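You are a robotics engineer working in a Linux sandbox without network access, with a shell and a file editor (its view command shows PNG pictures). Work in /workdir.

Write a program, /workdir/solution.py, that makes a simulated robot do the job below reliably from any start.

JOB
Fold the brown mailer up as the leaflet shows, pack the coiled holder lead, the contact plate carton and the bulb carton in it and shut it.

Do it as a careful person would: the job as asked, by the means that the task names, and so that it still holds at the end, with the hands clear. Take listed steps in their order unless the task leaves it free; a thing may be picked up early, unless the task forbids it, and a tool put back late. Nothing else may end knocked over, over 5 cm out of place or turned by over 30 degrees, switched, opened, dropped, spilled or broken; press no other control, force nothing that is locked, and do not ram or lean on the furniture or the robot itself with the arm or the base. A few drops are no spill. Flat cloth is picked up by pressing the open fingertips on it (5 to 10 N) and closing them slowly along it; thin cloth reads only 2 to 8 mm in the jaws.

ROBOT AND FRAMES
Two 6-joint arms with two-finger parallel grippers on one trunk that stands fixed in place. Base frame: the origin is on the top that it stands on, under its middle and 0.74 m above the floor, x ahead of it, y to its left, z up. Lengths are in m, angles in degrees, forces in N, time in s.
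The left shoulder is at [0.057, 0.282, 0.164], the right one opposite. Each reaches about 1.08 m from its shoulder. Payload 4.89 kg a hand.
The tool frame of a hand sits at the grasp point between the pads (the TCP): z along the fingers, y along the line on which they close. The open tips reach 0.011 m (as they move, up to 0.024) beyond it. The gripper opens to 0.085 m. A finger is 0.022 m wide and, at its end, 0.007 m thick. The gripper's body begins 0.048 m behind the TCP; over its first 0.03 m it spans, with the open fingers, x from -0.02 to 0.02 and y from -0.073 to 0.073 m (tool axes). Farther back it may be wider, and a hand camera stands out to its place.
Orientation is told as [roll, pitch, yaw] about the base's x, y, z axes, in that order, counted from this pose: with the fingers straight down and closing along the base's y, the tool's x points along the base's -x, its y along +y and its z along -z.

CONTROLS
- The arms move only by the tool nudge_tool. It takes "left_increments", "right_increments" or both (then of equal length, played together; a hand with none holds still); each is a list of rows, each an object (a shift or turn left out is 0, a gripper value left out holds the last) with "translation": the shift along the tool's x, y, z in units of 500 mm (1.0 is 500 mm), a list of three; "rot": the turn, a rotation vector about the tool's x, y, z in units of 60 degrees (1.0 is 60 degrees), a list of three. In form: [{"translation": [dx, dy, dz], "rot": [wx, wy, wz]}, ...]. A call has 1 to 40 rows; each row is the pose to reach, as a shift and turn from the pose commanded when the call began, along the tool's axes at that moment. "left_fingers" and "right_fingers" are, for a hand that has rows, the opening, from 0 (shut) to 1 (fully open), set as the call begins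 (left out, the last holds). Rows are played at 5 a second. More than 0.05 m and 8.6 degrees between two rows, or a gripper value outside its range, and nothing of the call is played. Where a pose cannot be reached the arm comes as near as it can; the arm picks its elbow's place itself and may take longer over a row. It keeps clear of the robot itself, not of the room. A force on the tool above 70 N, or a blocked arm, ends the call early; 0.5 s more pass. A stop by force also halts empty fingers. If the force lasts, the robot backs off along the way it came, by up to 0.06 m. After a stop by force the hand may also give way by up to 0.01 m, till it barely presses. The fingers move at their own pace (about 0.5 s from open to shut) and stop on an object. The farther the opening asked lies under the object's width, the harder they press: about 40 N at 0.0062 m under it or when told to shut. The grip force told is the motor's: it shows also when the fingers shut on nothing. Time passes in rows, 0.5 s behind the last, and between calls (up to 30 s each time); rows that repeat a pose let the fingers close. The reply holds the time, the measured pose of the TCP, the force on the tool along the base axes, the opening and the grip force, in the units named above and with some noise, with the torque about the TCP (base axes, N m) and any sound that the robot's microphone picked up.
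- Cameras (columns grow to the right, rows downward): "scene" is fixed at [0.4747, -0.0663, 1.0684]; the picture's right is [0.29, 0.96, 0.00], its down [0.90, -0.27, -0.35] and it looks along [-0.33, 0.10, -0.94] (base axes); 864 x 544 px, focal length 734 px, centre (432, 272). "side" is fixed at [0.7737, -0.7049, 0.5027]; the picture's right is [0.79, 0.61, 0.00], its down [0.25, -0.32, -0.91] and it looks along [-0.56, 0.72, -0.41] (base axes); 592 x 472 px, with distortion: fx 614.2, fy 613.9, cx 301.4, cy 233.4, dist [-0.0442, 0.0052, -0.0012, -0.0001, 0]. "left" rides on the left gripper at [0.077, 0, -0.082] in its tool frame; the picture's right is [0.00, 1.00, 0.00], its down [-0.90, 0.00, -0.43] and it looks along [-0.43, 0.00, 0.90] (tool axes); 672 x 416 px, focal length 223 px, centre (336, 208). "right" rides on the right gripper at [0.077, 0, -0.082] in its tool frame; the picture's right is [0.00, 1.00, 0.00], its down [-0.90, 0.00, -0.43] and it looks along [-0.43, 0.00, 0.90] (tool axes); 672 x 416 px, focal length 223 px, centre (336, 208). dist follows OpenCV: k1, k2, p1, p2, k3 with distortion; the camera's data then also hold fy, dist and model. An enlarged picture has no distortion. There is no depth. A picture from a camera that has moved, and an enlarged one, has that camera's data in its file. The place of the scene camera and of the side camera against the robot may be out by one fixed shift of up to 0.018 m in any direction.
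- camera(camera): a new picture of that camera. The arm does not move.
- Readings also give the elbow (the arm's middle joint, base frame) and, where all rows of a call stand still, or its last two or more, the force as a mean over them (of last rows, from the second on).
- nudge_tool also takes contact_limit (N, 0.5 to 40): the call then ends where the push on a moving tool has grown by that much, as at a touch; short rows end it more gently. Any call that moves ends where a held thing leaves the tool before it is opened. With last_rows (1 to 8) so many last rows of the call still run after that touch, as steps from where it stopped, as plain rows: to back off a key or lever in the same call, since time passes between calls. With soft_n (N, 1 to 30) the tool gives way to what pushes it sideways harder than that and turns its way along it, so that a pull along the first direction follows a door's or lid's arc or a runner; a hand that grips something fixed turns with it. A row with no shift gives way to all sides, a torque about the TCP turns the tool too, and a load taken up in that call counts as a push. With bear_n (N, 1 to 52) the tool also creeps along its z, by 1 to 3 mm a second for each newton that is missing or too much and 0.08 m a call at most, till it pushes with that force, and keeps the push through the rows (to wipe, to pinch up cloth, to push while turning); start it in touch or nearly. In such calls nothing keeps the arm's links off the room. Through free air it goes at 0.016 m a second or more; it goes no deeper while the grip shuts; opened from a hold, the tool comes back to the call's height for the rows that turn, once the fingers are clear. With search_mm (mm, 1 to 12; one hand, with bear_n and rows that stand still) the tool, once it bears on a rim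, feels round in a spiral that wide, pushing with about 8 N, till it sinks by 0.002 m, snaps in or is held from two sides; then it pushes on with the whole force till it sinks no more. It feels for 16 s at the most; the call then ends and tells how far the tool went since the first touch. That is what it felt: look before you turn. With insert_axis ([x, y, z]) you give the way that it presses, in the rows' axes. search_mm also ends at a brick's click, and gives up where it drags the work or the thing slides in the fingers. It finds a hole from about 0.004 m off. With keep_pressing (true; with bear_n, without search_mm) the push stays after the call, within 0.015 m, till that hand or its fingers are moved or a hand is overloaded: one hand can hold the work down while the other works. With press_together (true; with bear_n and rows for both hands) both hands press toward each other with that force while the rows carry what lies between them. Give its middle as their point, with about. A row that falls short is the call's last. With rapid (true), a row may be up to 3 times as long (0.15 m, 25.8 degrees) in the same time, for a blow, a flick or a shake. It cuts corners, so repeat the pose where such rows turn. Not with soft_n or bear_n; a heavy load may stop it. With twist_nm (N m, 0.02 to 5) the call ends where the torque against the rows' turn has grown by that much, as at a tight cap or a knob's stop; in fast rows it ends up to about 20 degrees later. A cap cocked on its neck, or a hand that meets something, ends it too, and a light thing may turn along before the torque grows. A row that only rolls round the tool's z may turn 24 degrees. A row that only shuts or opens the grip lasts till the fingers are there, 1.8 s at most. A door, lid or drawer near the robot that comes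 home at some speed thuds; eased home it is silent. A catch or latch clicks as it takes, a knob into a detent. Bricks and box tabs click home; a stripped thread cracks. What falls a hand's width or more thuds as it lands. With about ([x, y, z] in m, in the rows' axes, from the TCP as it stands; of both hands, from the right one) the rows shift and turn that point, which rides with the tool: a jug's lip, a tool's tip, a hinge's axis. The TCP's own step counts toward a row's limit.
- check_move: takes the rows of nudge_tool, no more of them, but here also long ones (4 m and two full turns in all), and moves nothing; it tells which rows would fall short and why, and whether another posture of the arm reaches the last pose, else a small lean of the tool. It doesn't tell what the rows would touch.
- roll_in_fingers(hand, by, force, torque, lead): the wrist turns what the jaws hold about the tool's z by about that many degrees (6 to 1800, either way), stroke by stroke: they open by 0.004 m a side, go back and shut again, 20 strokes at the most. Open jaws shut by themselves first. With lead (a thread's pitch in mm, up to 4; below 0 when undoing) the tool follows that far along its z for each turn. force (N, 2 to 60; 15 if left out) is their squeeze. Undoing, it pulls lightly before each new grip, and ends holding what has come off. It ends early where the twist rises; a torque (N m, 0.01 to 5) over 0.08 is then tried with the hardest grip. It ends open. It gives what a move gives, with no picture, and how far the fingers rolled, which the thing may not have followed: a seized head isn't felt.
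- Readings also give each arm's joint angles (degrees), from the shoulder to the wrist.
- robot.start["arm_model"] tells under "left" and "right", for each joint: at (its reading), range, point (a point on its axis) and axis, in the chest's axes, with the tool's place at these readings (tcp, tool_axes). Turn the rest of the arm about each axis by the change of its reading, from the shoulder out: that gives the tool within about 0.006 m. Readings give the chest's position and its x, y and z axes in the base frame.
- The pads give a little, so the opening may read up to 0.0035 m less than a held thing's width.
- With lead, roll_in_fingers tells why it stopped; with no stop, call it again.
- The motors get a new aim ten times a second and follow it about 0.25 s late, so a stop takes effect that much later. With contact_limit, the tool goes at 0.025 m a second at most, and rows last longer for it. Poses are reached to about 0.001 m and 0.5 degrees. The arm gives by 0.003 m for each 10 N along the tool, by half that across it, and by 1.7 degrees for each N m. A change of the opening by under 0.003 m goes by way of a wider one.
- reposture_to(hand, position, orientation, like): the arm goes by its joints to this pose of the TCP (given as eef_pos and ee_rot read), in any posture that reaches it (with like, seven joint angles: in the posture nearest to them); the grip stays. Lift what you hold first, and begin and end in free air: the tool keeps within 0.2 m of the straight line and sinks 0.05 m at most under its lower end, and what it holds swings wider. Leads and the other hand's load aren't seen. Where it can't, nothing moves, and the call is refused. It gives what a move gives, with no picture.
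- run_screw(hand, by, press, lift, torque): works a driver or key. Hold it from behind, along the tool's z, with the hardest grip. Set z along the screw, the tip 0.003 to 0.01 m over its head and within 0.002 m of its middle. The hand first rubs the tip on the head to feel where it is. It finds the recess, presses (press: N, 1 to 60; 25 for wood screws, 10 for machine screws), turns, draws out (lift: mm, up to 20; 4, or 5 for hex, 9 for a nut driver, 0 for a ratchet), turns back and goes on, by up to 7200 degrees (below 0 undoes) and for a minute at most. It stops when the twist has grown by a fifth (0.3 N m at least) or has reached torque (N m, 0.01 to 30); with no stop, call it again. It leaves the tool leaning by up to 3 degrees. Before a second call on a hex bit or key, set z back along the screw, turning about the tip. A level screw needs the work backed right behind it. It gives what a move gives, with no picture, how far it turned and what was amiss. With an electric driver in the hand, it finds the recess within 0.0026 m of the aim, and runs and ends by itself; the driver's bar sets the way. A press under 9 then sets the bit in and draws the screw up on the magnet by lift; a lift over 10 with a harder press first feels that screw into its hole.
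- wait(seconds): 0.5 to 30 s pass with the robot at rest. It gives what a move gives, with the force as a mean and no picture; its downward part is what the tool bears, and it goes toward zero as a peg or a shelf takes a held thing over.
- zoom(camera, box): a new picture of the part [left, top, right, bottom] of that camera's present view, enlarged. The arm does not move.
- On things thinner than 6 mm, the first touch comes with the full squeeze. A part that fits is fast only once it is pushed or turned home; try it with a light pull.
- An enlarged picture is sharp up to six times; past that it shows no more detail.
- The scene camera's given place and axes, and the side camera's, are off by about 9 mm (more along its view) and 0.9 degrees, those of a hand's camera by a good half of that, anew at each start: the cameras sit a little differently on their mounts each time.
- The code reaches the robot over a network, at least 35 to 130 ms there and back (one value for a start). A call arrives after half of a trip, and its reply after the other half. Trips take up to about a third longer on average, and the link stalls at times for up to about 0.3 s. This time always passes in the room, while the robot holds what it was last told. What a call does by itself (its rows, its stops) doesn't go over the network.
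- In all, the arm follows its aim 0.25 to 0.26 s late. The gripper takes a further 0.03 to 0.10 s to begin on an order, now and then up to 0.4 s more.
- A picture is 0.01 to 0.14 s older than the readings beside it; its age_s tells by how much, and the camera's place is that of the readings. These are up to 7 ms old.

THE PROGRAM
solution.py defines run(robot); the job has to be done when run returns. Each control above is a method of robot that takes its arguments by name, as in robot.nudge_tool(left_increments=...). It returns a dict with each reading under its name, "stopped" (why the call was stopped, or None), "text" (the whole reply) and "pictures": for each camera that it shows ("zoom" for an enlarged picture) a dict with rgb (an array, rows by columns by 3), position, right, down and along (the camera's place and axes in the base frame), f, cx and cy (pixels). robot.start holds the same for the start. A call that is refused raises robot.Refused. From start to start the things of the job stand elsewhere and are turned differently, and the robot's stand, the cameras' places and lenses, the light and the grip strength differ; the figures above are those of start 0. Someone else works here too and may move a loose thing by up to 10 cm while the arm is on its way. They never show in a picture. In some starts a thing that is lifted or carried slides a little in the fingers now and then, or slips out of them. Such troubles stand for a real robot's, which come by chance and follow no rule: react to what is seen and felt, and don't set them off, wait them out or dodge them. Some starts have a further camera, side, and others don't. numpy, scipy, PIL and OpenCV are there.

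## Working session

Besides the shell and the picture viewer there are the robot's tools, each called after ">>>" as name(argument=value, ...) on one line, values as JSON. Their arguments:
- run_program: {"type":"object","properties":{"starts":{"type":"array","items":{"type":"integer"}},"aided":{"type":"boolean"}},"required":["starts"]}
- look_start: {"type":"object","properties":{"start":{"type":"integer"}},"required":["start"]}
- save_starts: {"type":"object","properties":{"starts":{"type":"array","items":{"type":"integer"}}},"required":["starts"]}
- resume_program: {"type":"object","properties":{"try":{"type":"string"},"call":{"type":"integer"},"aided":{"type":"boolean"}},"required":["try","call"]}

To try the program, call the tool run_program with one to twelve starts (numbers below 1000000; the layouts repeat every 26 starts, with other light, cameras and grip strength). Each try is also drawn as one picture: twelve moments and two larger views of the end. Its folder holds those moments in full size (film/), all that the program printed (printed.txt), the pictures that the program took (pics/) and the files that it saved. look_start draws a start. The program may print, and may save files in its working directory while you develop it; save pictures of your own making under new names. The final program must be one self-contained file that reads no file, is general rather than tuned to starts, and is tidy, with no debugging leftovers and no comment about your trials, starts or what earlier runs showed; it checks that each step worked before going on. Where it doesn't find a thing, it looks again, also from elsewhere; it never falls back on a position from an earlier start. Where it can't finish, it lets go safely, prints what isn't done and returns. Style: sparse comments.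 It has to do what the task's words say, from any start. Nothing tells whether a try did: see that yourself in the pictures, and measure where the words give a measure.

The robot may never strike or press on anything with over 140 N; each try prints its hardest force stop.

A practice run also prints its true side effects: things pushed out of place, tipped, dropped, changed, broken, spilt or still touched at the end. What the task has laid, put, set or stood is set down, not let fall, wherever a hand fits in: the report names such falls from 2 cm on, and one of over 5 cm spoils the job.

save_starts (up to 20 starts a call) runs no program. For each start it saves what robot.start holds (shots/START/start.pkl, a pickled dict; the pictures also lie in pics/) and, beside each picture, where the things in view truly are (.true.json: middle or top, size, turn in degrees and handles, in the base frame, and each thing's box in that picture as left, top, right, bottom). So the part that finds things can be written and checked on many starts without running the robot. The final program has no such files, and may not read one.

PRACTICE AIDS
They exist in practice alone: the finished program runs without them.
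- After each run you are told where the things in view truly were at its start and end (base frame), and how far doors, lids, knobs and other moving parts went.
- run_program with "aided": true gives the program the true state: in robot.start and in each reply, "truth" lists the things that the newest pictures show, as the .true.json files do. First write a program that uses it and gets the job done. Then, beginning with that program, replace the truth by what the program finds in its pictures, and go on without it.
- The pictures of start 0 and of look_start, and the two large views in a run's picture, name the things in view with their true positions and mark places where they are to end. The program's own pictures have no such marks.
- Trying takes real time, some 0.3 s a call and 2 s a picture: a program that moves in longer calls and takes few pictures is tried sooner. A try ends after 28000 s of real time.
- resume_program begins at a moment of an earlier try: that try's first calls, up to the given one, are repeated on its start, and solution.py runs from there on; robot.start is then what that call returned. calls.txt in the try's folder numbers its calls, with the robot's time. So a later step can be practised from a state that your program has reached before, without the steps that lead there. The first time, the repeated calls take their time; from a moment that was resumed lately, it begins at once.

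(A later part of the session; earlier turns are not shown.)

```bash
cd /workdir; cat dev/p/30_vision.py dev/p/35_scene.py
```

```text
BLACK, BLUE, YELLOW = 1, 2, 3


class View:
    """A picture of a hand's camera. Its colours are measured against the table's."""

    def __init__(self, rig, picture, hand):
        self.rig, self.hand = rig, hand
        self.place = vec(*picture['position']) * 1000
        self.axes = np.column_stack([picture[k] for k in ('right', 'down', 'along')])
        self.f, self.centre = picture['f'], vec(picture['cx'], picture['cy']) - 0.5
        red, green, blue = np.log(cv2.GaussianBlur(picture['rgb'].astype(np.float32), (0, 0), 0.6) + 3).transpose(2, 0, 1)
        warm, lemon = red - blue, 2 * green - red - blue
        light = np.exp(np.maximum(np.maximum(red, green), blue))
        x, y, _ = self.ground(np.dstack(np.indices(warm.shape)[::-1])).transpose(2, 0, 1)
        self.ahead = np.where((x > -120) & (np.abs(y) < 540), x, np.inf)
        plain = self.over_table() & (x > 0) & (light > 75) & (np.abs(lemon) < 0.25)
        if hand.cast is None:
            if plain.sum() < 1000:
                raise Trouble('the table is not in view')
            grey = plain & (warm < np.percentile(warm[plain], 10) + 0.15)
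            hand.cast = np.median(warm[grey]), np.median(lemon[grey])
        self.warm, self.lemon = warm - hand.cast[0], lemon - hand.cast[1]
        self.excess = np.exp(red) - np.exp(blue + hand.cast[0])
        grey = plain & (np.abs(self.warm) < 0.15)
        self.light = light / (np.median(light[grey]) if grey.any() else 135)
        self.shade = (np.abs(self.warm) < 0.19) & (self.light > 0.3)
        self.table = self.shade & (self.light > 0.42)
        self.card = (self.warm > 0.27) & (self.warm < 0.95) & (self.lemon < 0.25) & (self.light > 0.22)

    def over_table(self):
        return self.ahead < self.rig.edge - 3

    def colours(self):
        around = cv2.morphologyEx(self.light, cv2.MORPH_CLOSE, np.ones((13, 13)))
        yellow = (self.warm > 0.27) & (self.lemon > np.interp(self.light, [1.2, 1.5], [0.3, 0.14])) & (self.light > 0.25)
        blue = (self.warm < -0.25) & (self.light > 0.15)
        black = ((self.light < 0.3) & (self.warm < 0.45)) | (self.light < np.minimum(0.62 * around, 0.5))
        return np.select([yellow, blue, black], [YELLOW, BLUE, BLACK])

    def camera(self):
        return self.place + self.axes @ self.hand.mount[:3], self.axes @ spin(self.hand.mount[3:])

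    def project(self, points):
        place, R = self.camera()
        q = (points - place) @ R
        return q[..., :2] / np.maximum(q[..., 2:], 5) * self.f + self.centre

    def ground(self, pixels, height=0):
        place, R = self.camera()
        ray = (pixels - self.centre) / self.f @ R.T[:2] + R[:, 2]
        return place + ray * (height - place[2]) / np.minimum(ray[..., 2:], -0.01)


def pick(image, pixels, order=0):
    return map_coordinates(image.astype(np.float32), np.moveaxis(pixels[..., ::-1], -1, 0), order=order)


def table_edge(views):
    """How far ahead the table ends."""
    xs, found = np.arange(200.0, 520), []
    grid = np.dstack(np.broadcast_arrays(xs, np.arange(-420.0, 300, 6)[:, None], 0))
    for view in views:
        pixels = view.project(grid)
        for table, floor in zip(pick(view.table, pixels), pick(view.card, pixels)):
            last = np.flatnonzero(np.convolve(table, np.ones(12))[:len(xs)] == 12)
            if len(last) and floor[last[-1] + 4:last[-1] + 14].sum() == 10:
                found.append(xs[last[-1]] + 0.5)
    found = np.array(found)
    agree = max((found[np.abs(found - x) < 4] for x in found), key=len, default=[])
    if len(agree) < 25:
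        raise Trouble('the edge of the table is not seen')
    return float(np.median(agree))


def best_cover(views, angles, around, reach, turn, n):
    """Of a grid of frames, the one that lays the mailer over most card and least table."""
    points = folded(angles, *FACES)
    shifts = np.array([(x, y, 0) for x in np.linspace(-reach, reach, n) for y in np.linspace(-reach, reach, n)])
    maps = [(view.card & view.over_table()) * 1.0 - view.table for view in views]
    best = []
    for yaw in around.yaw + np.linspace(-turn, turn, max(n, turn // 3 + 1)):
        placed = Frame(*around.c[:2], yaw).point(points) + shifts[:, None]
        score = sum(pick(m, view.project(placed)).sum(1) for m, view in zip(maps, views))
        best.append((score.max(), *(around.c + shifts[score.argmax()])[:2], yaw))
    return Frame(*max(best)[1:])


def covered(view, frame, angles):
    mask = np.zeros(view.warm.shape, np.uint8)
    for (*_, outline), R, t in zip(PANELS.values(), *fold(angles)):
        corners = np.array([(x, y, z) for x, y in outline for z in (0, CARD)]) @ R.T + t
        cv2.fillConvexPoly(mask, cv2.convexHull(np.int32(np.round(view.project(frame.point(corners)) * 8))), 1, shift=3)
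    return mask


def sticks_out(views, frame, angles, other):
    """Whether card is seen where the mailer with these angles has none, but one with the other angles would."""
    points, votes = frame.point(folded(other, *FACES)), 0
    for view in views:
        beside = view.over_table() & (cv2.dilate(covered(view, frame, angles), np.ones((9, 9))) == 0)
        votes += pick(beside * (view.card * 1.0 - view.table), view.project(points)).sum()
    return votes > 2


def silhouette(view, frame, angles):
    """The points of the mailer's edges that outline it in a view: panels, points, pixels and outward normals."""
    mask = covered(view, frame, angles)
    panel, points, along = (np.concatenate([a, a]) for a in EDGES)
    under, upper, ahead = (view.project(frame.point(folded(angles, panel, points + d))) for d in (0, CARD * UP, along))
    normal = (ahead - under)[:, ::-1] * [1, -1] * np.repeat([1, -1], len(panel) // 2)[:, None]
    normal /= np.linalg.norm(normal, axis=1, keepdims=True) + 1e-9
    top = np.sum((upper - under) * normal, axis=1, keepdims=True) > 0
    pixels = np.where(top, upper, under)
    inside, rim, outside = (pick(mask, pixels + d * normal) for d in (-4, 1.8, 5))
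    keep = (inside == 1) & (rim == 0) & (outside == 0) & (pick(view.over_table(), pixels + 5 * normal) == 1)
    return panel[keep], (points + top * CARD * UP)[keep], pixels[keep], normal[keep]


def card_edges(view, pixels, normal, reach):
    """Along each normal, how far off the nearest step from card to table lies (nan: none)."""
    t = np.arange(-reach - 4, reach + 4.1, 0.5)
    line = pixels[:, None] + t[:, None] * normal[:, None]
    brown, card, table = pick(view.excess, line, 1), pick(view.card, line), pick(view.shade, line)
    rows, n = np.arange(len(pixels)), len(t) - 16
    inner, outer = (sum(brown[:, k + d:k + d + n] for d in range(4)) / 4 for k in (0, 13))
    half = (inner + outer) / 2
    here, beyond = brown[:, 8:8 + n], brown[:, 9:9 + n]
    step = (here >= half) & (beyond < half) & (card[:, 2:2 + n] * table[:, 14:14 + n] == 1) & (inner > 1.5 * outer)
    k = np.argmin(np.where(step, np.abs(t[8:8 + n]), np.inf), axis=1)
    part = (here - half)[rows, k] / np.maximum((here - beyond)[rows, k], 1e-6)
    return np.where(step[rows, k], t[8 + k] + 0.5 * part, np.nan)


def fit_mailer(views, frame, angles, hands=()):
    """Fits the mailer's outline to the views; with it the creases that can give and the mounts of these hands' cameras.

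    Gives the frame, the angles, the share of the outline that agrees and the frame's uncertainty.
    """
    loose = [name for name in angles if name[0] not in ('outer', 'top', 'inner')]
    start = np.concatenate([frame.values(), [angles[name] for name in loose], np.zeros(6 * len(hands))])

    def unpack(x):
        for hand, mount in zip(hands, x[3 + len(loose):].reshape(-1, 6)):
            hand.mount = mount.copy()
        return Frame(*x[:3]), {**angles, **dict(zip(loose, x[3:]))}

    def misses(x, seen):
        frame, angles = unpack(x)
        return np.concatenate([np.sum((view.project(frame.point(folded(angles, panel, points))) - target) * weight, axis=1)
                               for view, panel, points, target, weight in seen])

    def cost(x, seen, spread, soft):
        return np.concatenate([(x - start) / spread, soft * np.arcsinh(misses(x, seen) / soft)])

    x = start
    for reach, give in ((12, 0.1), (8, 0.5), (5, 3), (3, 3), (2, 3)):
        seen, clear = [], 0
        for view in views:
            frame, bent = unpack(x)
            panel, points, pixels, normal = silhouette(view, frame, bent)
            off = card_edges(view, pixels, normal, reach)
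            ok = ~np.isnan(off)
            near = np.maximum(1, 200 / np.linalg.norm(frame.point(folded(bent, panel, points)) - view.place, axis=1))
            seen.append((view, panel[ok], points[ok], (pixels + off[:, None] * normal)[ok], (normal / near[:, None])[ok]))
            known = view.card | view.table
            clear += np.sum(pick(known, pixels - 4 * normal) * pick(known, pixels + 4 * normal))
        spread = np.concatenate([[15, 15, 8], [give] * len(loose), [4, 4, 4, 0.6, 0.6, 0.6] * len(hands)])
        fit = least_squares(cost, x, args=(seen, spread, reach / 5), x_scale=spread, max_nfev=15)
        x = fit.x
    agree = np.sum(np.abs(misses(x, seen)) < 1.3) / max(clear, 40)
    doubt = np.sqrt(np.diag(np.linalg.pinv(fit.jac.T @ fit.jac))[:3])
    return *unpack(x), agree, doubt


class Item:
    """A thing to be packed: its size, its colour and, once seen, its frame."""

    def __init__(self, name, size, colour):
        self.name, self.size, self.colour, self.frame = name, vec(*size), colour, None
        self.round = size[0] == size[1]
        rim = [level(a)[:2] for a in range(0, 360, 15)] if self.round else [(1, 1), (1, -1), (-1, -1), (-1, 1)]
        self.corners = np.array([(x / 2, y / 2, z) for x, y in rim for z in (0, 1)]) * self.size

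    def sightings(self, view):
        """The frames that fit a patch of its colour, white print and glare included, with their misfit in mm."""
        gap = 1 + 2 * max(3, round(4 * view.f / (view.place[2] - self.size[2])))
        mask = np.uint8(view.colours == self.colour)
        if not self.round:
            mask |= cv2.dilate(mask, np.ones((4 * gap, 4 * gap))) & (view.light > 1.45) & (view.lemon < 0.3)
        mask = cv2.morphologyEx(mask, cv2.MORPH_CLOSE, np.ones((gap, gap)))
        ways = np.array([level(a)[:2] for a in range(0, 360, 10)]).T
        found = []
        for contour in cv2.findContours(mask, cv2.RETR_EXTERNAL, cv2.CHAIN_APPROX_SIMPLE)[0]:
            hull = cv2.convexHull(contour)[:, 0]
            middle = view.ground((hull.min(0) + hull.max(0)) / 2, self.size[2] / 2)
            scale = (middle - view.camera()[0]) @ view.camera()[1][:, 2] / view.f
            area = cv2.contourArea(hull) * scale ** 2 / (self.size[0] * self.size[1])
            if not (0.45 < area < 4 and -110 < middle[0] < view.rig.edge + 10 and abs(middle[1]) < 530
                    and norm(middle) > 60 and all(norm(middle - hand.arm.base) > 85 for hand in view.rig.hands)):
                continue
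            within = cv2.fillConvexPoly(np.zeros_like(mask), hull, 1) == 1
            if np.bincount(view.colours[within], minlength=4)[1:].argmax() + 1 != self.colour:
                continue
            extent = (hull @ ways).max(0) + 0.4

            def misfit(x, extent=extent, scale=scale):
                return ((view.project(Frame(*x).point(self.corners)) @ ways).max(0) - extent) * scale

            fit = min((least_squares(misfit, [*middle[:2], yaw], loss='soft_l1', max_nfev=25)
                       for yaw in ([0] if self.round else [0, 45, 90, 135])), key=lambda f: f.cost)
            found.append((float(np.sqrt(np.mean(fit.fun ** 2))), Frame(*fit.x)))
        return [f for f in found if f[0] < 6]

    def spot(self, views):
        """Takes the best sighting of the place that most views agree on; tells whether there was one."""
        found = [f for view in views for f in self.sightings(view)]
        if not found:
            return False
        best = min(found, key=lambda f: f[0] - 5 * sum(norm(f[1].c - g[1].c) < 12 for g in found))[1]
        before = self.frame.yaw if self.frame else 0
        self.frame = Frame(*best.c[:2], 0 if self.round else before + (best.yaw - before + 90) % 180 - 90)
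        return True

    def distance(self, point):
        """How far a point lies beside its outline."""
        local = np.abs(self.frame.local(point)[..., :2])
        if self.round:
            return np.linalg.norm(local, axis=-1) - self.size[0] / 2
        return np.linalg.norm(np.maximum(local - self.size[:2] / 2, 0), axis=-1)


def items():
    return (Item('coiled holder lead', (47, 47, 17), BLACK),
            Item('contact plate carton', (56, 32, 20), BLUE),
            Item('bulb carton', (60, 28, 28), YELLOW))


def eye(at, toward, tilt=0):
    """The pose that puts a hand's camera at a place; untilted, it looks straight down."""
    R = axes(lean(level(toward), 25.5 + tilt), -level(toward))
    return vec(*at) - R @ EYE, R


class Scene:
    """What is known of the mailer and the things to be packed, and the looking that keeps it true."""

    def __init__(self, robot):
        self.rig = Rig(robot)
        self.left, self.right = self.hands = self.rig.hands
        self.box, self.angles, self.holder, self.load = None, {}, None, None
        self.views, self.measured = [], {}
        self.coil, self.plates, self.bulb = self.items = items()

    def hand(self, side):
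        return self.left if side > 0 else self.right

    def pose(self, tip, z, x, opening=0):
        return self.box.tool(vec(*tip), z, x, opening)

    def standing(self):
        return self.box if self.angles.get('back', 0) > 20 else None

    def fly(self, hand, pose, grip=None):
        """Takes a hand to a pose; over the top of the lid, if that stands near its way."""
        over = self.standing() and min(self.box.local(p[0])[0] for p in (hand.aim, pose)) < 45
        hand.glide(*[shifted(p, (255 - p[0][2]) * UP) for p in (hand.aim, pose) if over and p[0][2] < 255], pose, grip=grip)

    def rest(self, hand):
        hand.rise(85)
        hand.glide(eye((360, hand.side * 270, 270), hand.side * 22, 20), grip=85)

    def back_off(self, hand):
        if hand.tip()[2] < 200:
            hand.grip(min(85, hand.opening() + 14))
            hand.move(backed(hand.pose(), 60))

    def look_round(self, hand):
        self.rest(hand)
        views = [hand.look()]
        for y, toward, tilt in ((40, 0, 15), (30, 60, 8), (0, -75, 0)):
            self.fly(hand, eye((230 + 5 * tilt, hand.side * y, 365 if self.standing() else 290), hand.side * toward, tilt))
            views.append(hand.look())
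        self.rest(hand)
        return views

    def survey(self):
        """Finds the table's edge, the flat mailer and the things, and with them how the cameras sit."""
        self.rest(self.right)
        views = self.look_round(self.left) + self.look_round(self.right)
        self.rig.edge = table_edge(views)
        box = best_cover(views[1::4], {}, Frame(220, 0, 0), 220, 180, 25)
        box, _, agree, _ = fit_mailer(views, best_cover(views, {}, box, 18, 6, 7), {}, self.hands)
        if agree < 0.75:
            raise Trouble('the flat mailer is not made out')
        self.box, self.rig.edge = box, table_edge(views)
        for item in self.items:
            if not item.spot(views):
                self.find(item, self.right)

    def find(self, item, hand):
        if not (item.spot([hand.look()]) or any(item.spot(self.look_round(h)) for h in (hand, self.hand(-hand.side)))):
            raise Trouble(f'the {item.name} is not found')

    def fit(self, views):
        for turn in (0, 12, 45):
            box = self.box
            if turn:
                box = best_cover(views, self.angles, best_cover(views, self.angles, box, 120, turn, 21), 14, 5, 7)
            box, measured, agree, doubt = fit_mailer(views, box, self.angles)
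            if agree > 0.6 and doubt.max() < 0.85:
                self.box, self.measured, self.views = box, measured, views
                return True
        return False

    def track(self, idle):
        """Looks at the mailer again, if need be from elsewhere with the idle hand; tells whether it is where it was."""
        before, views = self.box, [hand.look() for hand in self.hands if hand.eye_height() > 120]
        if not self.fit(views):
            idle.glide(eye((self.rig.edge + 40, idle.side * 130, 400), idle.side * 30, 5))
            views.append(idle.look())
            self.rest(idle)
            if not self.fit(views):
                raise Trouble('the mailer is not seen as it should be')
        return norm(self.box.c - before.c) < 5 and abs(self.box.yaw - before.yaw) < 3

    def gauge(self, name):
        """How far a wall is bent already, by an earlier attempt."""
        if name in self.angles:
            views = [hand.look() for hand in self.hands]
            box = best_cover(views, self.angles, self.box, 40, 9, 17)
            fits = [fit_mailer(views, box, {**self.angles, name: angle}) for angle in range(0, 91, 15)]
            self.angles[name] = max(0, max(fits, key=lambda fit: fit[2])[1][name])
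        return self.angles.setdefault(name, 0)

    def approach(self, hand, place, grip):
        """Brings a hand to a pose at the mailer while the other one watches whether the mailer stays put."""
        for _ in range(4):
            self.fly(hand, place(), grip)
            if self.track(self.hand(-hand.side)):
                return
        raise Trouble('the mailer does not lie still')

    def confirm(self, idle, bent):
        """Takes creases to be bent to these angles, once the cameras show their flaps gone from where they were."""
        before, self.angles = self.angles, {**self.angles, **bent}
        try:
            self.track(idle)
            for name, part in itertools.product(bent, (0, 0.5)):
                angle = np.interp(part, [0, 1], [before.get(name, 0), bent[name]])
                if sticks_out(self.views, self.box, self.measured, {**self.measured, name: angle}):
                    raise Trouble('a flap has sprung back')
        except Trouble:
            self.angles = before
            raise
```

```bash
cd /workdir; cat dev/p/40_fold.py
```

```text
def on_wall(end, angle, r, y, inward=0):
    """A point r from the crease of the front (end 1) or back (end -1) wall, with the wall at this angle."""
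    out = WALL_X + r * cos(angle) - inward * sin(angle)
    return vec(end * out, y, CARD / 2 + r * sin(angle) + inward * cos(angle))


class Folder(Scene):
    """The folding of the tray. Card springs back, so each crease is bent well past its place and held there."""

    def pinch(self, hand):
        if not 1.5 < hand.grip(0) < 6:
            raise Trouble('the card is not between the fingers')

    def slide(self, hand, *goals):
        """Draws the mailer over the table by the wall that a hand holds."""
        start, held = self.box, hand.aim
        way = [f for a, b in zip((start,) + goals, goals) for f in a.toward(b)]
        hand.move(*[start.carry(held, f) for f in way])
        self.box = goals[-1]
        if hand.opening() < 1.5:
            raise Trouble('the mailer slipped out of the fingers')

    def station(self, yaw):
        """Where the mailer is worked on: turned so that the flaps of one side overhang the table's edge."""
        return Frame(self.rig.edge - 80, float(np.interp(yaw, [-62, 0, 62, 95], [-15, 0, 10, 0])), yaw)

    def way_to_station(self):
        first = self.station(95)
        return Frame(*first.c[:2], self.box.yaw), first

    def prise_front(self, hand, y):
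        """Lifts the flat front wall by the friction of a fingertip pressed against its edge."""
        def at(angle, overlap):
            return self.pose(on_wall(1, angle, 54.7 - overlap, y, -CARD / 2) + 6.5 * EX + 1.2 * DOWN, DOWN, EY)

        def push(angle):
            return hand.force() @ self.box.R @ upward(angle)

        overlap, wanted = -5.0, 17
        hand.move(shifted(at(0, -9), 5 * UP))
        hand.move(at(0, -8), *[at(0, overlap)] * 3)
        while push(0) < 0.85 * wanted:
            overlap += min(3, (wanted - push(0)) / 2.5)
            if overlap > 15:
                raise Trouble('the edge of the front wall is not felt')
            hand.move(*[at(0, overlap)] * 3)
        stages = (0, 4, 10, 18, 28, 40, 57)
        for a, b in zip(stages, stages[1:]):
            hand.move(at((a + b) / 2, overlap), *[at(b, overlap)] * 3)
            if b < 20 and push(b) < 2:
                raise Trouble('the front wall slipped off the finger')
            overlap += np.clip((wanted - push(b)) / 3, -1, 1)
        hand.move(at(50, 0), at(38, -4), shifted(at(30, -14), 15 * UP))

    def pin(self, hand):
        """Presses the bottom down, leaning away from the front wall as far as the robot's body allows."""
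        def at(tilt, heading, up):
            return self.pose((-12, 0, CARD + 11 * sin(tilt) + up), lean(level(heading), tilt), level(heading), 70)

        self.track(self.hand(-hand.side))
        for stance in itertools.product((16, 8, 0), (205, 180, 230)):
            if hand.can(at(*stance, 55), at(*stance, -10)):
                self.approach(hand, functools.partial(at, *stance, 55), 70)
                hand.move(at(*stance, 5))
                hand.press(at(*stance, 0), 42)
                if not self.track(self.hand(-hand.side)):
                    raise Trouble('the mailer has moved')
                return
        raise Trouble('the bottom of the mailer is out of reach')

    def raise_front(self):
        """One hand pins the bottom while the other lifts the front wall; then it draws the mailer to the table's edge."""
        hand, y, bent = self.left, 35, self.gauge('front')

        def scoop(angle, r, inward=0):
            return self.pose(on_wall(1, angle, r, y, inward), lean(EX, 35), EY, 28)

        def roll(start, end):
            hand.move(*[self.pose(on_wall(1, a, 24, y), lean(EX, 90 - a), EY) for a in steps(start, end, 7)])

        self.pin(self.right)
        hand.glide(self.pose((125, y, 70), DOWN, EY), grip=0)
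        if bent < 18:
            self.prise_front(hand, y)
        bent = np.clip(bent, 27, 55)
        hand.move(backed(scoop(bent, 55), 20), grip=28)
        hand.move(backed(scoop(bent, 55), -10), scoop(max(bent, 42), 45, 6), scoop(55, 44, 12), scoop(55, 24, 12))
        hand.move(scoop(55, 24, 6), scoop(55, 24), grip=0)
        self.pinch(hand)
        self.right.rise(85)
        self.right.glide(tool(vec(250, -270, 130), DOWN, -EX))
        roll(55, 90)
        self.slide(hand, *self.way_to_station())
        self.rest(self.right)
        roll(90, 144)
        self.rig.wait(30)
        self.pinch(hand)
        roll(144, 88)
        hand.grip(30)
        self.rest(hand)
        self.confirm(self.right, {'front': 87})

    def raise_back(self):
        """Rolls the back wall up by its ear, which overhangs the table's edge."""
        hand, bent = self.right, self.gauge('back')

        def at(angle, lift=0):
            radial = vec(-cos(angle), 0, sin(angle))
            return self.pose(on_wall(-1, angle, 33, -101) + lift * UP, EY - radial, radial)

        self.approach(hand, lambda: shifted(backed(at(bent), 60), 100 * UP), 30)
        hand.move(backed(at(bent), 60))
        hand.move(at(bent), at(bent))
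        self.pinch(hand)
        hand.move(*[at(a, min(2, a / 10)) for a in steps(bent, 149, 7)])
        self.rig.wait(30)
        self.pinch(hand)
        hand.move(*[at(a, 1) for a in steps(149, 90, 8)], at(90))
        hand.grip(25)
        hand.move(backed(at(90), 60))
        self.rest(hand)
        self.confirm(hand, {'back': 83, 'lid': 0, ('wing', 1): -3, ('wing', -1): -3})

    def hold(self, hand, yaw):
        """A hand takes the front wall near its own end and turns the mailer; it keeps hold."""
        def at(z):
            return self.pose((52, hand.side * 45, z), DOWN, hand.side * EY)

        if self.holder is not hand:
            self.let_go()
            self.approach(hand, lambda: at(85), 44)
            hand.move(at(27))
            hand.move(at(24), at(24), grip=0)
            self.pinch(hand)
            self.holder = hand
        if abs(self.box.yaw - yaw) > 5 or norm(self.box.c - self.station(yaw).c) > 6:
            self.slide(hand, self.station(yaw))
            self.track(self.hand(-hand.side))

    def present(self, side):
        """The far hand turns one side of the mailer to the near hand."""
        self.hold(self.hand(-side), -62 * side)

    def let_go(self):
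        hand, self.holder = self.holder, None
        if hand:
            hand.grip(30)
            self.rest(hand)

    def turn_for_packing(self):
        self.hold(self.left, 0)
        self.let_go()
        self.track(self.left)

    def against(self, point, normal, z, x):
        """The pose whose foremost fingertip corner lies on a face."""
        a, b, c = axes(z, x).T @ normal
        return self.pose(point + max(11 * abs(a) + 6.5 * abs(b), 8 * abs(a) + 13 * abs(b) + 6 * c) * normal, z, x)

    def fold_ear(self, end, side):
        """A shut finger sweeps an ear inward till it lies against its wall."""
        hand, off = self.hand(side), self.box.R @ vec(0, side * 50, 20)
        crease = on_wall(end, 90 if end > 0 else 81, 16.5, side * 80, -CARD / 2)

        def at(angle):
            along, normal = vec(-end * sin(angle), side * cos(angle), 0), vec(end * cos(angle), side * sin(angle), 0)
            z = -unit(vec(-end * np.interp(angle, [60, 150], [0.15, 0.4]), 1.1 * side, 1))
            return self.against(crease + 34 * along + 1.5 * normal, normal, z, EX)

        hand.glide(shifted(at(-25), 1.5 * off), grip=0)
        hand.move(at(-25))
        hand.move(*[at(a) for a in range(-10, 171, 15)])
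        self.rig.wait(10)
        hand.move(*[at(a) for a in range(155, 60, -15)], shifted(at(65), off))

    def straighten_back(self, side):
        z = -unit(vec(-0.27, 1.1 * side, 1))
        self.hand(side).move(*[self.against(vec(x, side * y, 36), -EX, z, EX)
                               for x, y in ((0, 170), (-90, 170), (-90, 62), (-49, 62), (-49, 62), (-75, 62), (-75, 170))])

    def fold_ears(self, side):
        self.present(side)
        self.fold_ear(1, side)
        self.fold_ear(-1, side)
        self.straighten_back(side)
        self.rest(self.hand(side))
        self.confirm(self.hand(side), {('front ear', side): 100, ('back ear', side): 100})

    def close_side(self, side):
        """Raises a side flap between the open fingers; the outer finger rolls it over, the inner one tucks it down."""
        self.present(side)
        hand, wide, clicks = self.hand(side), 42, self.rig.clicks

        def at(out, up, tilt, offset, opening=wide):
            tip = vec(6, side * (out + offset * cos(tilt)), up - offset * sin(tilt))
            return self.pose(tip, lean(side * EY, tilt), EX, opening)

        def raised(a):
            return at(WALL_Y + 92 * cos(a) + 1.5 * sin(a), 1.5 + 92 * sin(a) - 1.5 * cos(a),
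                      np.interp(a, [50, 90], [90, 60]), wide / 2 + 6.5)

        def rolled(a):
            return at(79.3 + 32 * cos(a) + 1.5 * sin(a), 58 + 32 * sin(a) - 1.5 * cos(a),
                      np.interp(a, [90, 120, 150, 180], [60, 45, 30, 20]), wide / 2 + np.interp(a, [140, 180], [6.5, 3]))

        clear = shifted(raised(-14), self.box.R @ (side * 60 * EY))
        hand.glide(shifted(clear, 120 * UP), grip=wide)
        hand.move(clear, raised(-14))
        hand.move(*[raised(a) for a in range(0, 91, 10)], *[rolled(a) for a in range(100, 181, 10)])
        hand.move(*[at(86.5, up, tilt, -wide / 2) for up, tilt in ((35, 10), (25, 5), (16, 3))])
        for opening in (30, 22, 15):
            hand.move(*[at(85.5, 16, 0, -opening / 2, opening)] * 3, grip=opening)
        self.seat_tab(side, clicks)

    def seat_tab(self, side, clicks):
        """Wide open, a finger's pad holds the inner wall over its slot while the finger's link presses the tab in."""
        hand, outward = self.hand(side), self.box.R @ (side * EY)

        def at(pad, up=17, opening=85):
            return self.pose((6, side * (pad + opening / 2), up), DOWN, EX, opening)

        for opening in (38, 62, 85):
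            hand.move(*[at(72, 16, opening)] * 2, grip=opening)
        for push in (9, 12, 15):
            pad = 73
            while (missing := push + hand.force() @ outward) > 1:
                pad += min(4, missing / 1.6)
                if pad > 92:
                    raise Trouble('the inner wall is not felt')
                hand.move(*[at(pad)] * 3)
            hand.press(at(pad, 13), 35)
            hand.move(at(pad - 2, 15), at(69))
            if self.rig.clicks > clicks:
                hand.press(at(72, 10), 35)
                hand.move(at(70), at(66), at(66, 80))
                self.angles.update({(name, side): 90 for name in ('outer', 'top', 'inner', 'front ear', 'back ear')})
                self.rest(hand)
                return
        raise Trouble('the tab of a side wall did not click into its slot')

    def fold_wing(self, side):
        """Rolls a wing of the upright lid over with one finger, and squeezes it flat against the lid."""
        self.present(side)
        hand, wide = self.hand(side), 52

        def at(out, x, tilt=0, offset=wide / 2, opening=wide):
            tip = (x - offset * cos(tilt), side * (out - offset * sin(tilt)), 99)
            return self.pose(tip, vec(sin(tilt), -side * cos(tilt), 0), UP, opening)

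        def rolled(a):
            crease, r = np.interp(a, [-25, 0, 80, 135], [-70, -49, -47, -60]), np.interp(a, [0, 90], [37, 35])
            return at(72.3 + r * cos(a) + 1.5 * sin(a), crease + r * sin(a) - 1.5 * cos(a),
                      np.interp(a, [0, 90, 130], [35, 10, 0]), wide / 2 + np.interp(a, [50, 110], [6.5, 0]))

        self.approach(hand, lambda: at(170, -87, 12, wide / 2 + 6.5), wide)
        hand.move(at(125, -90, 25, wide / 2 + 6.5), rolled(-20))
        hand.move(*[rolled(a) for a in range(0, 136, 9)], at(22, -36))
        for opening in (32, 25, 18, 12.5):
            hand.move(*[at(22, -66, 0, -opening / 2, opening)] * 3, grip=opening)
        hand.move(*[at(22, -68, 0, -14, 28)] * 2, grip=28)
        hand.move(at(150, -68, 0, -14, 28))
        self.rest(hand)
        self.confirm(hand, {('wing', side): 93})
```

```bash
cd /workdir; cat dev/p/50_pack.py dev/p/60_shut.py dev/p/90_run.py
```

```text
class Grasp:
    """A way to take a thing: the hand leans toward one of its ends, with its camera on the other side."""

    def __init__(self, item, turn, tilt, high):
        self.item, self.turn, self.tilt = item, turn, tilt
        self.askew = not item.round and turn % 90 != 0
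        self.width = np.ptp(item.corners @ level(turn + 90))
        self.along, self.up = (8, item.size[2] - 8) if high else (-5, min(4.5 + 11 * sin(tilt), 11.5))

    def at(self, frame, floor=0, roll=0):
        """The hand's pose on the thing; with roll, the thing stands tilted on one of its lower edges."""
        toward, foot = level(frame.yaw + self.turn), frame.c + floor * UP
        p, R = tool(foot + self.along * toward + self.up * UP, lean(toward, self.tilt), -toward, self.width)
        edge, S = foot + np.sign(roll) * self.width / 2 * np.cross(toward, UP), spin(roll * toward)
        return edge + S @ (p - edge), S @ R

    def within(self, box, x, y, floor, roll=0):
        return self.at(Frame(*box.point((x, y, 0))[:2], box.yaw - self.turn), floor, roll)

    def near(self, frame):
        return shifted(backed(self.at(frame), 35), 12 * UP)

    def over(self, frame):
        return backed(self.near(frame), 40)

    def way(self, frame):
        return self.over(frame), self.near(frame), self.at(frame)


class Packer(Folder):
    """Moving the things: out of the flaps' way before the folding, into the tray after it."""

    def others(self, item):
        return [other for other in self.items if other is not item]

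    def inside(self, item):
        x, y, _ = self.box.local(item.frame.c)
        return abs(x) < WALL_X - 10 and abs(y) < WALL_Y - 15

    def grasps(self, item, frame, box, packing):
        """The grasps that the nearer arm can make without meeting the lid of this box, best first."""
        hand = self.hand(frame.c[1])
        outward = bearing(unit(frame.c - hand.arm.base) + 0.7 * EX)
        options = [Grasp(item, turn, tilt, packing and item is self.bulb)
                   for turn in range(0, 360, 180 if packing and not item.round else 15)
                   for tilt in ((30,) if packing else (30, 40, 50))]
        for grasp in sorted(options, key=lambda g: g.tilt / 30 + g.askew + g.width / 50 - cos(frame.yaw + g.turn - outward)):
            pose = grasp.at(frame)
            fingers = pose[0] + np.outer([1, -1], pose[1][:, 1]) * (grasp.width / 2 + 19)
            onward = [grasp.near(frame), grasp.within(box, 15, hand.side * 200, 40)] if packing else []
            if (all(other.distance(fingers).min() > 13 for other in self.others(item))
                    and hand.can(*grasp.way(frame), *onward, box=box)):
                yield grasp

    def ready(self, item, frame):
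        """Whether a thing at this frame can be taken for packing, with a margin."""
        hand, box = self.hand(frame.c[1]), self.standing() or self.station(0)
        worse = Frame(*(frame.c + 8 * unit(hand.arm.base - frame.c) + 5 * hand.side * EY)[:2], frame.yaw)
        return all(any(self.grasps(item, f, Frame(box.c[0], box.c[1] + 12 * hand.side, box.yaw), True)) for f in (worse, frame))

    def take(self, hand, grasp):
        """Looks at the thing from close by and lifts it; tells whether it was still there and came along."""
        item, before = grasp.item, grasp.item.frame
        hand.glide(grasp.over(before), grip=min(85, grasp.width + 24), arc=True)
        self.find(item, hand)
        if (norm(item.frame.c - before.c) > 12 or abs(item.frame.yaw - before.yaw) > 20
                or norm(hand.aim[0] - grasp.over(before)[0]) > 10):
            return False
        hand.move(grasp.near(item.frame))
        if not hand.move(grasp.at(item.frame), contact_limit=8):
            hand.grip((item.size[1] if grasp.askew else grasp.width) - 6)
        self.load = hand, grasp
        hand.move(grasp.near(item.frame))
        return self.holds(hand, grasp)

    def holds(self, hand, grasp):
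        least = grasp.item.size[1] if grasp.askew else grasp.width
        return hand.read('grip_force') > 8 and least - 4 < hand.opening() < grasp.width + 7

    def lower(self, hand, pose, limit):
        """Goes down to a pose; tells whether it got there without meeting anything on the way."""
        for _ in range(4):
            gap = hand.pose()[0][2] - pose[0][2]
            hand.move(*[shifted(pose, up * UP) for up in (12, 9, 6, 4, 2, 0, -1, -1) if up < max(gap, 0)], contact_limit=limit)
            if hand.pose()[0][2] < pose[0][2] + 2 or norm(hand.force()) > 2:
                break
        return hand.pose()[0][2] < pose[0][2] + 10

    def set_down(self, hand, pose):
        """Lowers the held thing till it stands and lets it go; tells whether it came all the way down."""
        if not self.lower(hand, pose, 4):
            return False
        self.load = None
        hand.grip(hand.opening() + 7)
        hand.move(backed(pose, 85))
        return True

    def put_back(self, hand):
        if self.load and self.load[0] is hand and self.holds(*self.load):
            grasp = self.load[1]
            hand.rise(80)
            hand.glide(*grasp.way(grasp.item.frame)[:2], arc=True)
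            self.set_down(hand, grasp.at(grasp.item.frame))

    def swept(self):
        """The places on the table that the mailer passes over while it is folded."""
        stages = (({}, (self.box,) + self.way_to_station()),
                  ({'front': 90, 'back': 90}, [self.station(yaw) for yaw in (95, 62, 0, -62)]))
        return np.concatenate([frame.point(folded(angles, *FACES)) for angles, way in stages
                               for a, b in zip(way, way[1:]) for frame in a.toward(b)])[:, :2]

    def free_places(self, item, swept):
        """Bare places near the table's edge, nearest first."""
        hand = self.hand(item.frame.c[1])
        self.rest(hand)
        view, patch = hand.look(), np.array([r * level(a) for r in (0, 20, 42) for a in range(0, 360, 30)])
        places = [vec(self.rig.edge - x, hand.side * y, 0) for x in (55, 85, 115) for y in range(250, 420, 20)]
        return sorted((p for p in places if norm(p - hand.arm.base) > 175 and np.linalg.norm(swept - p[:2], axis=1).min() > 62
                       and all(other.distance(p) > 58 for other in self.others(item))
                       and np.mean(pick(view.table, view.project(p + patch)) + (item.distance(p + patch) < 25) > 0) > 0.85),
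                      key=lambda p: norm(p - item.frame.c))

    def park(self, item, swept):
        """Moves a thing to a free place and turns it so that it can be taken for packing."""
        hand, places, box = self.hand(item.frame.c[1]), self.free_places(item, swept), self.standing()
        for grasp in itertools.islice(self.grasps(item, item.frame, box, False), 4):
            for place, off in itertools.product(places[:8], (0, -20, 20, -40, 40, -60, 60)):
                goal = Frame(*place[:2], bearing(place - hand.arm.base) + off - grasp.turn)
                if self.ready(item, goal) and hand.can(*grasp.way(item.frame)[:2], grasp.at(goal, 40), *grasp.way(goal)[::-2], box=box):
                    if self.take(hand, grasp):
                        hand.glide(grasp.at(goal, 40), arc=True)
                        if self.holds(hand, grasp) and not self.set_down(hand, grasp.at(goal)):
                            raise Trouble(f'the {item.name} cannot be set down')
                    self.find(item, hand)
                    return self.rest(hand)
        raise Trouble(f'no way is found to move the {item.name} aside')

    def clear_table(self):
        swept = self.swept()
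        points = np.column_stack([swept, np.zeros(len(swept))])
        for _ in range(8):
            item = next((item for item in sorted(self.items, key=lambda i: -i.frame.c[0])
                         if item.distance(points).min() < 22 or not self.ready(item, item.frame)), None)
            if item is None:
                return
            self.park(item, swept)
        raise Trouble('the table cannot be cleared for folding')

    def put_in(self, item, x, y, roll):
        """One attempt to bring a thing from the table into the tray."""
        hand = self.hand(item.frame.c[1])
        grasp = next(self.grasps(item, item.frame, self.box, True), None)

        def way():
            return [grasp.within(self.box, *place) for place in (
                (15, hand.side * 200, 40), (15, hand.side * 150, 72), (15, 0.7 * y, 72), (x + 12, 0.8 * y, 62, roll),
                (x, y, 20, roll))]

        if grasp is None:
            return self.park(item, self.box.point(folded(self.angles, *FACES))[:, :2])
        if self.take(hand, grasp):
            hand.glide(way()[0], arc=True)
        for _ in range(3):
            if not self.holds(hand, grasp):
                self.rest(hand)
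                return self.find(item, hand)
            self.track(self.hand(-hand.side))
            hand.move(*way()[:-1])
            if not hand.move(way()[-1], contact_limit=5) and self.holds(hand, grasp) and self.set_down(hand, grasp.within(self.box, x, y, CARD, roll)):
                return self.look_in(hand, item)
            hand.move(*way()[-2::-1])
        raise Trouble(f'the {item.name} does not go into the tray')

    def look_in(self, hand, item):
        hand.glide(eye(self.box.point((15, 0, 235)), self.box.yaw), grip=60)
        self.track(self.hand(-hand.side))
        self.find(item, hand)

    def pack(self, item, x, y, roll):
        """Things at the ends of the row are set down tilted, which keeps the gripper's knuckles off the side walls."""
        hand = self.hand(item.frame.c[1])
        for _ in range(6):
            self.put_in(item, x, y, roll)
            if self.inside(item):
                return self.rest(hand)
        raise Trouble(f'the {item.name} is not in the tray')


class Shutter(Packer):
    """The right hand holds the tray down while the left one bends the tuck flap and brings the lid home."""

    def steady(self):
        def at(z):
            return self.pose((5, -88, z), lean(-EY, 18), -EY, 60)

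        self.approach(self.right, lambda: at(100), 60)
        self.right.move(at(64))
        self.right.press(at(57), 18)

    def bend_tuck(self):
        hand, crease = self.left, vec(-70, 10, 156)

        def at(angle, out=16):
            return self.pose(crease + out * upward(98 - angle), -upward(98 - angle), EY)

        def above(up):
            return self.pose(crease + (-3, 0, up), lean(EX, 5), EY)

        self.fly(hand, above(70), 45)
        hand.move(above(16))
        self.pinch(hand)
        hand.move(*[at(a) for a in range(20, 101, 10)], at(100), at(85), at(70), at(60))
        hand.grip(30)
        hand.move(at(60, 70), shifted(at(60, 70), 40 * UP))
        self.angles['tuck'] = 50

    def lower_lid(self):
        """With one finger on the lid and the other on the tuck flap, steers the flap in behind the front wall."""
        hand, span, lever = self.left, 33, 25

        def at(slope, tilt, opening, inset=12, hinge=-51):
            pad = vec(hinge, 10, WALL_TOP) + (100.6 - inset) * upward(slope) + 1.5 * upward(slope + 90)
            return self.pose(pad + opening / 2 * upward(-tilt), lean(EX, tilt), EY, opening)

        def clamp(slope, tuck):
            x, _, z = lever * upward(-tuck) + 1.5 * (upward(90 - tuck) - UP)
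            return (slope, math.degrees(math.asin(-z / span)) - slope, span, math.sqrt(span ** 2 - z ** 2) - x,
                    np.interp(tuck, [80, 110], [-51, -56]))

        self.fly(hand, shifted(at(112, 8, 80), 65 * UP), 80)
        hand.move(at(112, 8, 80), *[at(a, np.interp(a, [34, 80], [-10, 8]), 80) for a in range(104, 33, -10)])
        for opening in (65, 50, span):
            hand.move(*[at(34, -10, opening)] * 2, grip=opening)
        hand.move(*[at(*clamp(34, a)) for a in (50, 60, 70, 80, 90, 100, 107, 114)])
        hand.move(*[at(*clamp(a, 114)) for a in (30, 26, 22, 19)])
        rest = 42, clamp(19, 114)[3], -54
        hand.move(at(18, 25, *rest), at(17, 10, *rest), at(16, -6, *rest), grip=42)
        hand.move(*[at(a, -6, *rest) for a in (12, 8, 4, 1, 0, -1, -1)])
        self.rig.wait(20)
        hand.move(at(10, -6, *rest), shifted(at(10, -6, *rest), 60 * UP))

    def shut(self):
        self.steady()
        if 'tuck' not in self.angles:
            self.bend_tuck()
        self.lower_lid()
        self.rest(self.left)
        self.right.move(backed(self.right.aim, 70))
        self.rest(self.right)
        self.confirm(self.left, {'back': 90, 'lid': 91, 'tuck': 88})


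class Job(Shutter):
    def plan(self):
        step = functools.partial
        return [('find the mailer and the things', self.survey),
                ('make room for the flaps', self.clear_table),
                ('raise the front wall', self.raise_front),
                ('raise the back wall', self.raise_back),
                ('fold the first pair of ears', step(self.fold_ears, -1)),
                ('close the first side wall', step(self.close_side, -1)),
                ('fold the second pair of ears', step(self.fold_ears, 1)),
                ('close the second side wall', step(self.close_side, 1)),
                ('bend the first wing', step(self.fold_wing, 1)),
                ('bend the second wing', step(self.fold_wing, -1)),
                ('turn the mailer for packing', self.turn_for_packing),
                (f'pack the {self.coil.name}', step(self.pack, self.coil, -12, -38, -20)),
                (f'pack the {self.plates.name}', step(self.pack, self.plates, -8, 45, 20)),
                (f'pack the {self.bulb.name}', step(self.pack, self.bulb, -4, 4, 0)),
                ('shut the lid', self.shut)]

    def withdraw(self):
        """Lets go, of a carried thing only once it stands, and takes both hands clear."""
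        self.holder = None
        for move, hand in itertools.product((self.put_back, self.back_off, self.rest), self.hands):
            with contextlib.suppress(Trouble):
                move(hand)

    def attempt(self, what, step):
        for _ in range(3):
            try:
                step()
                return True
            except Trouble as why:
                print(f'Trying to {what}: {why}.')
                self.withdraw()
        return False


def run(robot):
    job = Job(robot)
    plan = job.plan()
    while plan and job.attempt(*plan[0]):
        plan.pop(0)
    print(f'Not done: {", ".join(what for what, _ in plan)}.' if plan else 'The mailer is folded, packed and shut.')
```

```bash
cd /workdir; cat dev/p/t_log.py; cat dev/m.sh; cat dev/res.py; cat dev/sub.py
```

```text
# ---- dev only
import pickle, traceback, time, sys
np.set_printoptions(suppress=True, precision=1, linewidth=170)
SHORT = {'front wall': 'F', 'back wall': 'B', 'left front ear': 'lfe', 'right front ear': 'rfe', 'left back ear': 'lbe', 'right back ear': 'rbe',
         'left outer wall': 'lo', 'right outer wall': 'ro', 'left wall top': 'lt', 'right wall top': 'rt', 'left inner wall': 'li', 'right inner wall': 'ri',
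         'left lid wing': 'lw', 'right lid wing': 'rw'}
import builtins
LOG = []


def say(*a):
    LOG.append(' '.join(map(str, a))); DEV['moves'].append('#' + LOG[-1])


DEV = dict(n=0, job=None, shots=[], truth={}, moves=[])
_call, _fit, _look, _fm = Rig.call, Scene.fit, Hand.look, fit_mailer


def _short(name):
    return name if isinstance(name, str) else name[0].replace('front ear', 'fe').replace('back ear', 'be') + '+-'[name[1] < 0]


def call(self, control, **kw):
    r = _call(self, control, **kw)
    DEV['n'] += 1
    if 'truth' in r:
        DEV['truth'] = {t['name']: t for t in r['truth']}
    if control == 'check_move':
        t = r['text'].split('truth')[0]
        DEV['moves'].append('check ' + t[:230].replace('\n', ' '))
        return r
    if r.get('stopped') and 'as was asked' not in r['stopped']: say(f"   [{DEV['n']}] STOP", r['stopped'][:90])
    for l in r['text'].split('\n'):
        if l.startswith('heard'): say(f"   [{DEV['n']}]", l[:80])
    job = DEV['job']
    if job and job.box and control in ('nudge_tool', 'wait'):
        fr = [f.name for f in traceback.extract_stack()[:-1] if f.name not in ('move', 'glide', 'grip', 'wait', 'run', '<module>', 'settle')]
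        DEV['moves'].append(f"{DEV['n']} {'/'.join(fr[-2:])} " + ' '.join(
            f"{h.name[0]} {job.box.local(h.tip())} F{h.force() @ job.box.R} o{h.opening():.1f} g{h.read('grip_force'):.0f}" for h in self.hands if f'{h.name}_increments' in kw or norm(h.force()) > 3))
        if any(f in globals().get('PROBE', ()) for f in fr[-2:]):
            T = {}
            for c in globals().get('PROBE_CAMS', ('side',)):
                T.update({t['name']: t for t in _call(self, 'camera', camera=c).get('truth', [])}); DEV['n'] += 1
            m = T.get('brown mailer', {})
            DEV['moves'][-1] += f" | {m.get('centre', '')} " + ' '.join(f"{SHORT.get(k[13:], k[13:])}={t['now']:.0f}" for k, t in sorted(T.items()) if 'now' in t and abs(t['now']) > 1.5)
    return r


def look(self):
    pic = self.rig.call('camera', camera=self.name)['pictures'][self.name]
    job = DEV['job']
    DEV['shots'].append(dict(n=DEV['n'], hand=self.name, pic=pic, mount=self.mount.copy(), cast=self.cast, edge=self.rig.edge, truth=DEV['truth'],
                             box=job.box.values() if job.box else None, angles=dict(job.angles)))
    return View(self.rig, pic, self)


def fit_mailer(views, frame, angles, hands=()):
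    out = _fm(views, frame, angles, hands)
    say(f"   [{DEV['n']}] fit {views[-1].hand.name[0]}{len(views)}", out[0].values(), 'd', out[0].values() - frame.values(), f'agree {out[2]:.2f}', out[3].round(1),
          *[f'{_short(k)}={v:.0f}' for k, v in out[1].items() if k[0] not in ('outer', 'top', 'inner')])
    T = DEV['truth']
    if T:
        m = T.get('brown mailer', {})
        say('        true', m.get('centre'), m.get('yaw', 90) - 90, *[f"{SHORT.get(k[13:], k[13:])}={t['now']:.0f}" for k, t in T.items() if 'now' in t and abs(t['now']) > 1.5])
    return out


_spot, _split, _out = Item.spot, Hand.split, sticks_out


def split(self, poses):
    fine = _split(self, poses)
    if self.name == 'left':
        q, worst = self.joints(), (0, 0)
        for p in fine[::2] + fine[-1:]:
            r = self.arm.solve(p, q)
            if r is not None:
                q = r; P = self.arm.forward(q)[2]; worst = max(worst[0], P[2][1]), max(worst[1], P[3][1])
        if worst[0] > 488 or worst[1] > 498: say(f"   [{DEV['n']}] WALL elbow {worst[0]:.0f} fore {worst[1]:.0f}", '/'.join(f.name for f in traceback.extract_stack()[-5:-2]))
    return fine


def sticks_out(views, frame, angles, other):
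    points, v = frame.point(folded(other, *FACES)), np.zeros(2)
    for view in views:
        beside = view.over_table() & (cv2.dilate(covered(view, frame, angles), np.ones((9, 9))) == 0)
        v += [pick(beside & m, view.project(points)).sum() for m in (view.card, view.table)]
    if v.sum(): say(f"   [{DEV['n']}] out", [_short(k) for k in angles if angles[k] != other.get(k, 0)], 'card/table', v)
    return _out(views, frame, angles, other)


Hand.split = split


def spot(self, views):
    ok = _spot(self, views)
    t, job = DEV['truth'].get(self.name), DEV['job']
    say(f"   [{DEV['n']}] spot {self.name[:5]} {views[-1].hand.name[0]}{len(views)}", self.frame.values() if ok else None,
          'local' if ok and job.box and norm(self.frame.c - job.box.c) < 100 else '', job.box.local(self.frame.c)[:2] if ok and job.box and norm(self.frame.c - job.box.c) < 100 else '',
          'true' if t else '', (vec(*t['centre']) * 1000, t['yaw']) if t else '')
    return ok


Rig.call, Hand.look, Item.spot = call, look, spot


def state(job):
    return dict(box=job.box.values().tolist(), angles={k: float(v) for k, v in job.angles.items()}, edge=job.rig.edge,
                mount=[h.mount.tolist() for h in job.hands], cast=[[float(c) for c in h.cast] for h in job.hands],
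                items=[i.frame.values().tolist() if i.frame else None for i in job.items], holder=job.holder and job.holder.side)


def restore(job, s):
    job.box, job.angles, job.rig.edge = Frame(*s['box']), s['angles'], s['edge']
    job.holder = job.hand(s['holder']) if s.get('holder') else None
    for h, m, c in zip(job.hands, s['mount'], s['cast']): h.mount, h.cast = np.array(m), c
    for i, f in zip(job.items, s['items']): i.frame = Frame(*f) if f else None


def run(robot):
    resume = globals().get('RESUME')
    if resume:
        robot.start['arm_model'] = resume['model']; DEV['n'] = resume['n']
    job = DEV['job'] = Job(robot)
    states = {}
    if resume: restore(job, resume)
    plan = globals()['dev_plan'](job) if 'dev_plan' in globals() else job.plan()
    try:
        for k, (name, step) in enumerate(plan):
            if resume and k < resume['k'] and 'dev_plan' not in globals(): continue
            if k > globals().get('LAST', 99): break
            if job.box: states[k] = dict(state(job), n=DEV['n'], k=k, model=robot.start['arm_model'])
            say(f"== {k} {name} at call {DEV['n']}")

            def logged():
                try: step()
                except Trouble as why:
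                    tb = traceback.extract_tb(sys.exc_info()[2])
                    line = f"TROUBLE {k} call {DEV['n']} " + '/'.join(f'{f.name}:{f.lineno}' for f in tb[1:][-4:])
                    say(line, why); print(line)
                    if globals().get('HALT'): raise RuntimeError(why)
                    raise
            if not job.attempt(name, logged):
                print('GAVE UP', k); break
        else:
            print('DONE', DEV['n'])
    except Exception:
        tb = traceback.extract_tb(sys.exc_info()[2])
        print('FAIL', k, name, 'call', DEV['n'], repr(sys.exc_info()[1])[:150], '/'.join(f'{f.name}:{f.lineno}' for f in tb[1:][-5:]))
    T = {}
    for c in ('scene', 'side', 'left', 'right'):
        try: T.update({t['name']: t for t in robot.camera(camera=c).get('truth', [])})
        except Exception: pass
    say('END', *[f"{SHORT.get(k[13:], k[13:])}={t['now']:.0f}" for k, t in sorted(T.items()) if 'now' in t])
    pickle.dump(dict(states=states, shots=DEV['shots']), open('dev.pkl', 'wb'))
    open('moves.txt', 'w').write('\n'.join(DEV['moves']))
    open('log.txt', 'w').write('\n'.join(LOG))
#!/bin/bash
# m.sh RUN [from to]
sed 's/<lambda>\///; s/dev_run\///; s/  */ /g; s/\[ /[/g; s/ \]/]/g; s/(array(//; s/\.,/,/g' /workdir/runs/$1*/moves.txt | awk -v a=${2:-0} -v b=${3:-9999} '{if ($1+0>0) n=$1; if ($1=="#" && $2 ~ /^\[/) n=substr($2,2)+0} n>=a && n<=b' | grep -v 'every row is in reach' | cut -c1-${W:-170}
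import pickle,glob,sys
run=sorted(glob.glob('/workdir/runs/%s*'%sys.argv[1]))[0]
S=pickle.load(open(run+'/dev.pkl','rb'))['states']; s=S[int(sys.argv[2])]
import json,numpy as np
s['model']=json.loads(json.dumps(s['model'],default=lambda a:a.tolist()))
open('/workdir/dev/p/t_res.py','w').write('\nRESUME = '+repr(s)+'\n')
print('resume',run.split('/')[-1],'call',s['n'])
def sub(p,*pairs):
    p='/workdir/dev/p/'+p; s=open(p).read()
    for a,b in pairs:
        assert s.count(a)==1,(a,s.count(a))
        s=s.replace(a,b)
    open(p,'w').write(s)
def between(p,a,b,new):
    p='/workdir/dev/p/'+p; s=open(p).read(); i=s.index(a); k=s.index(b,i) if b else len(s)
    open(p,'w').write(s[:i]+new+s[k:])
```

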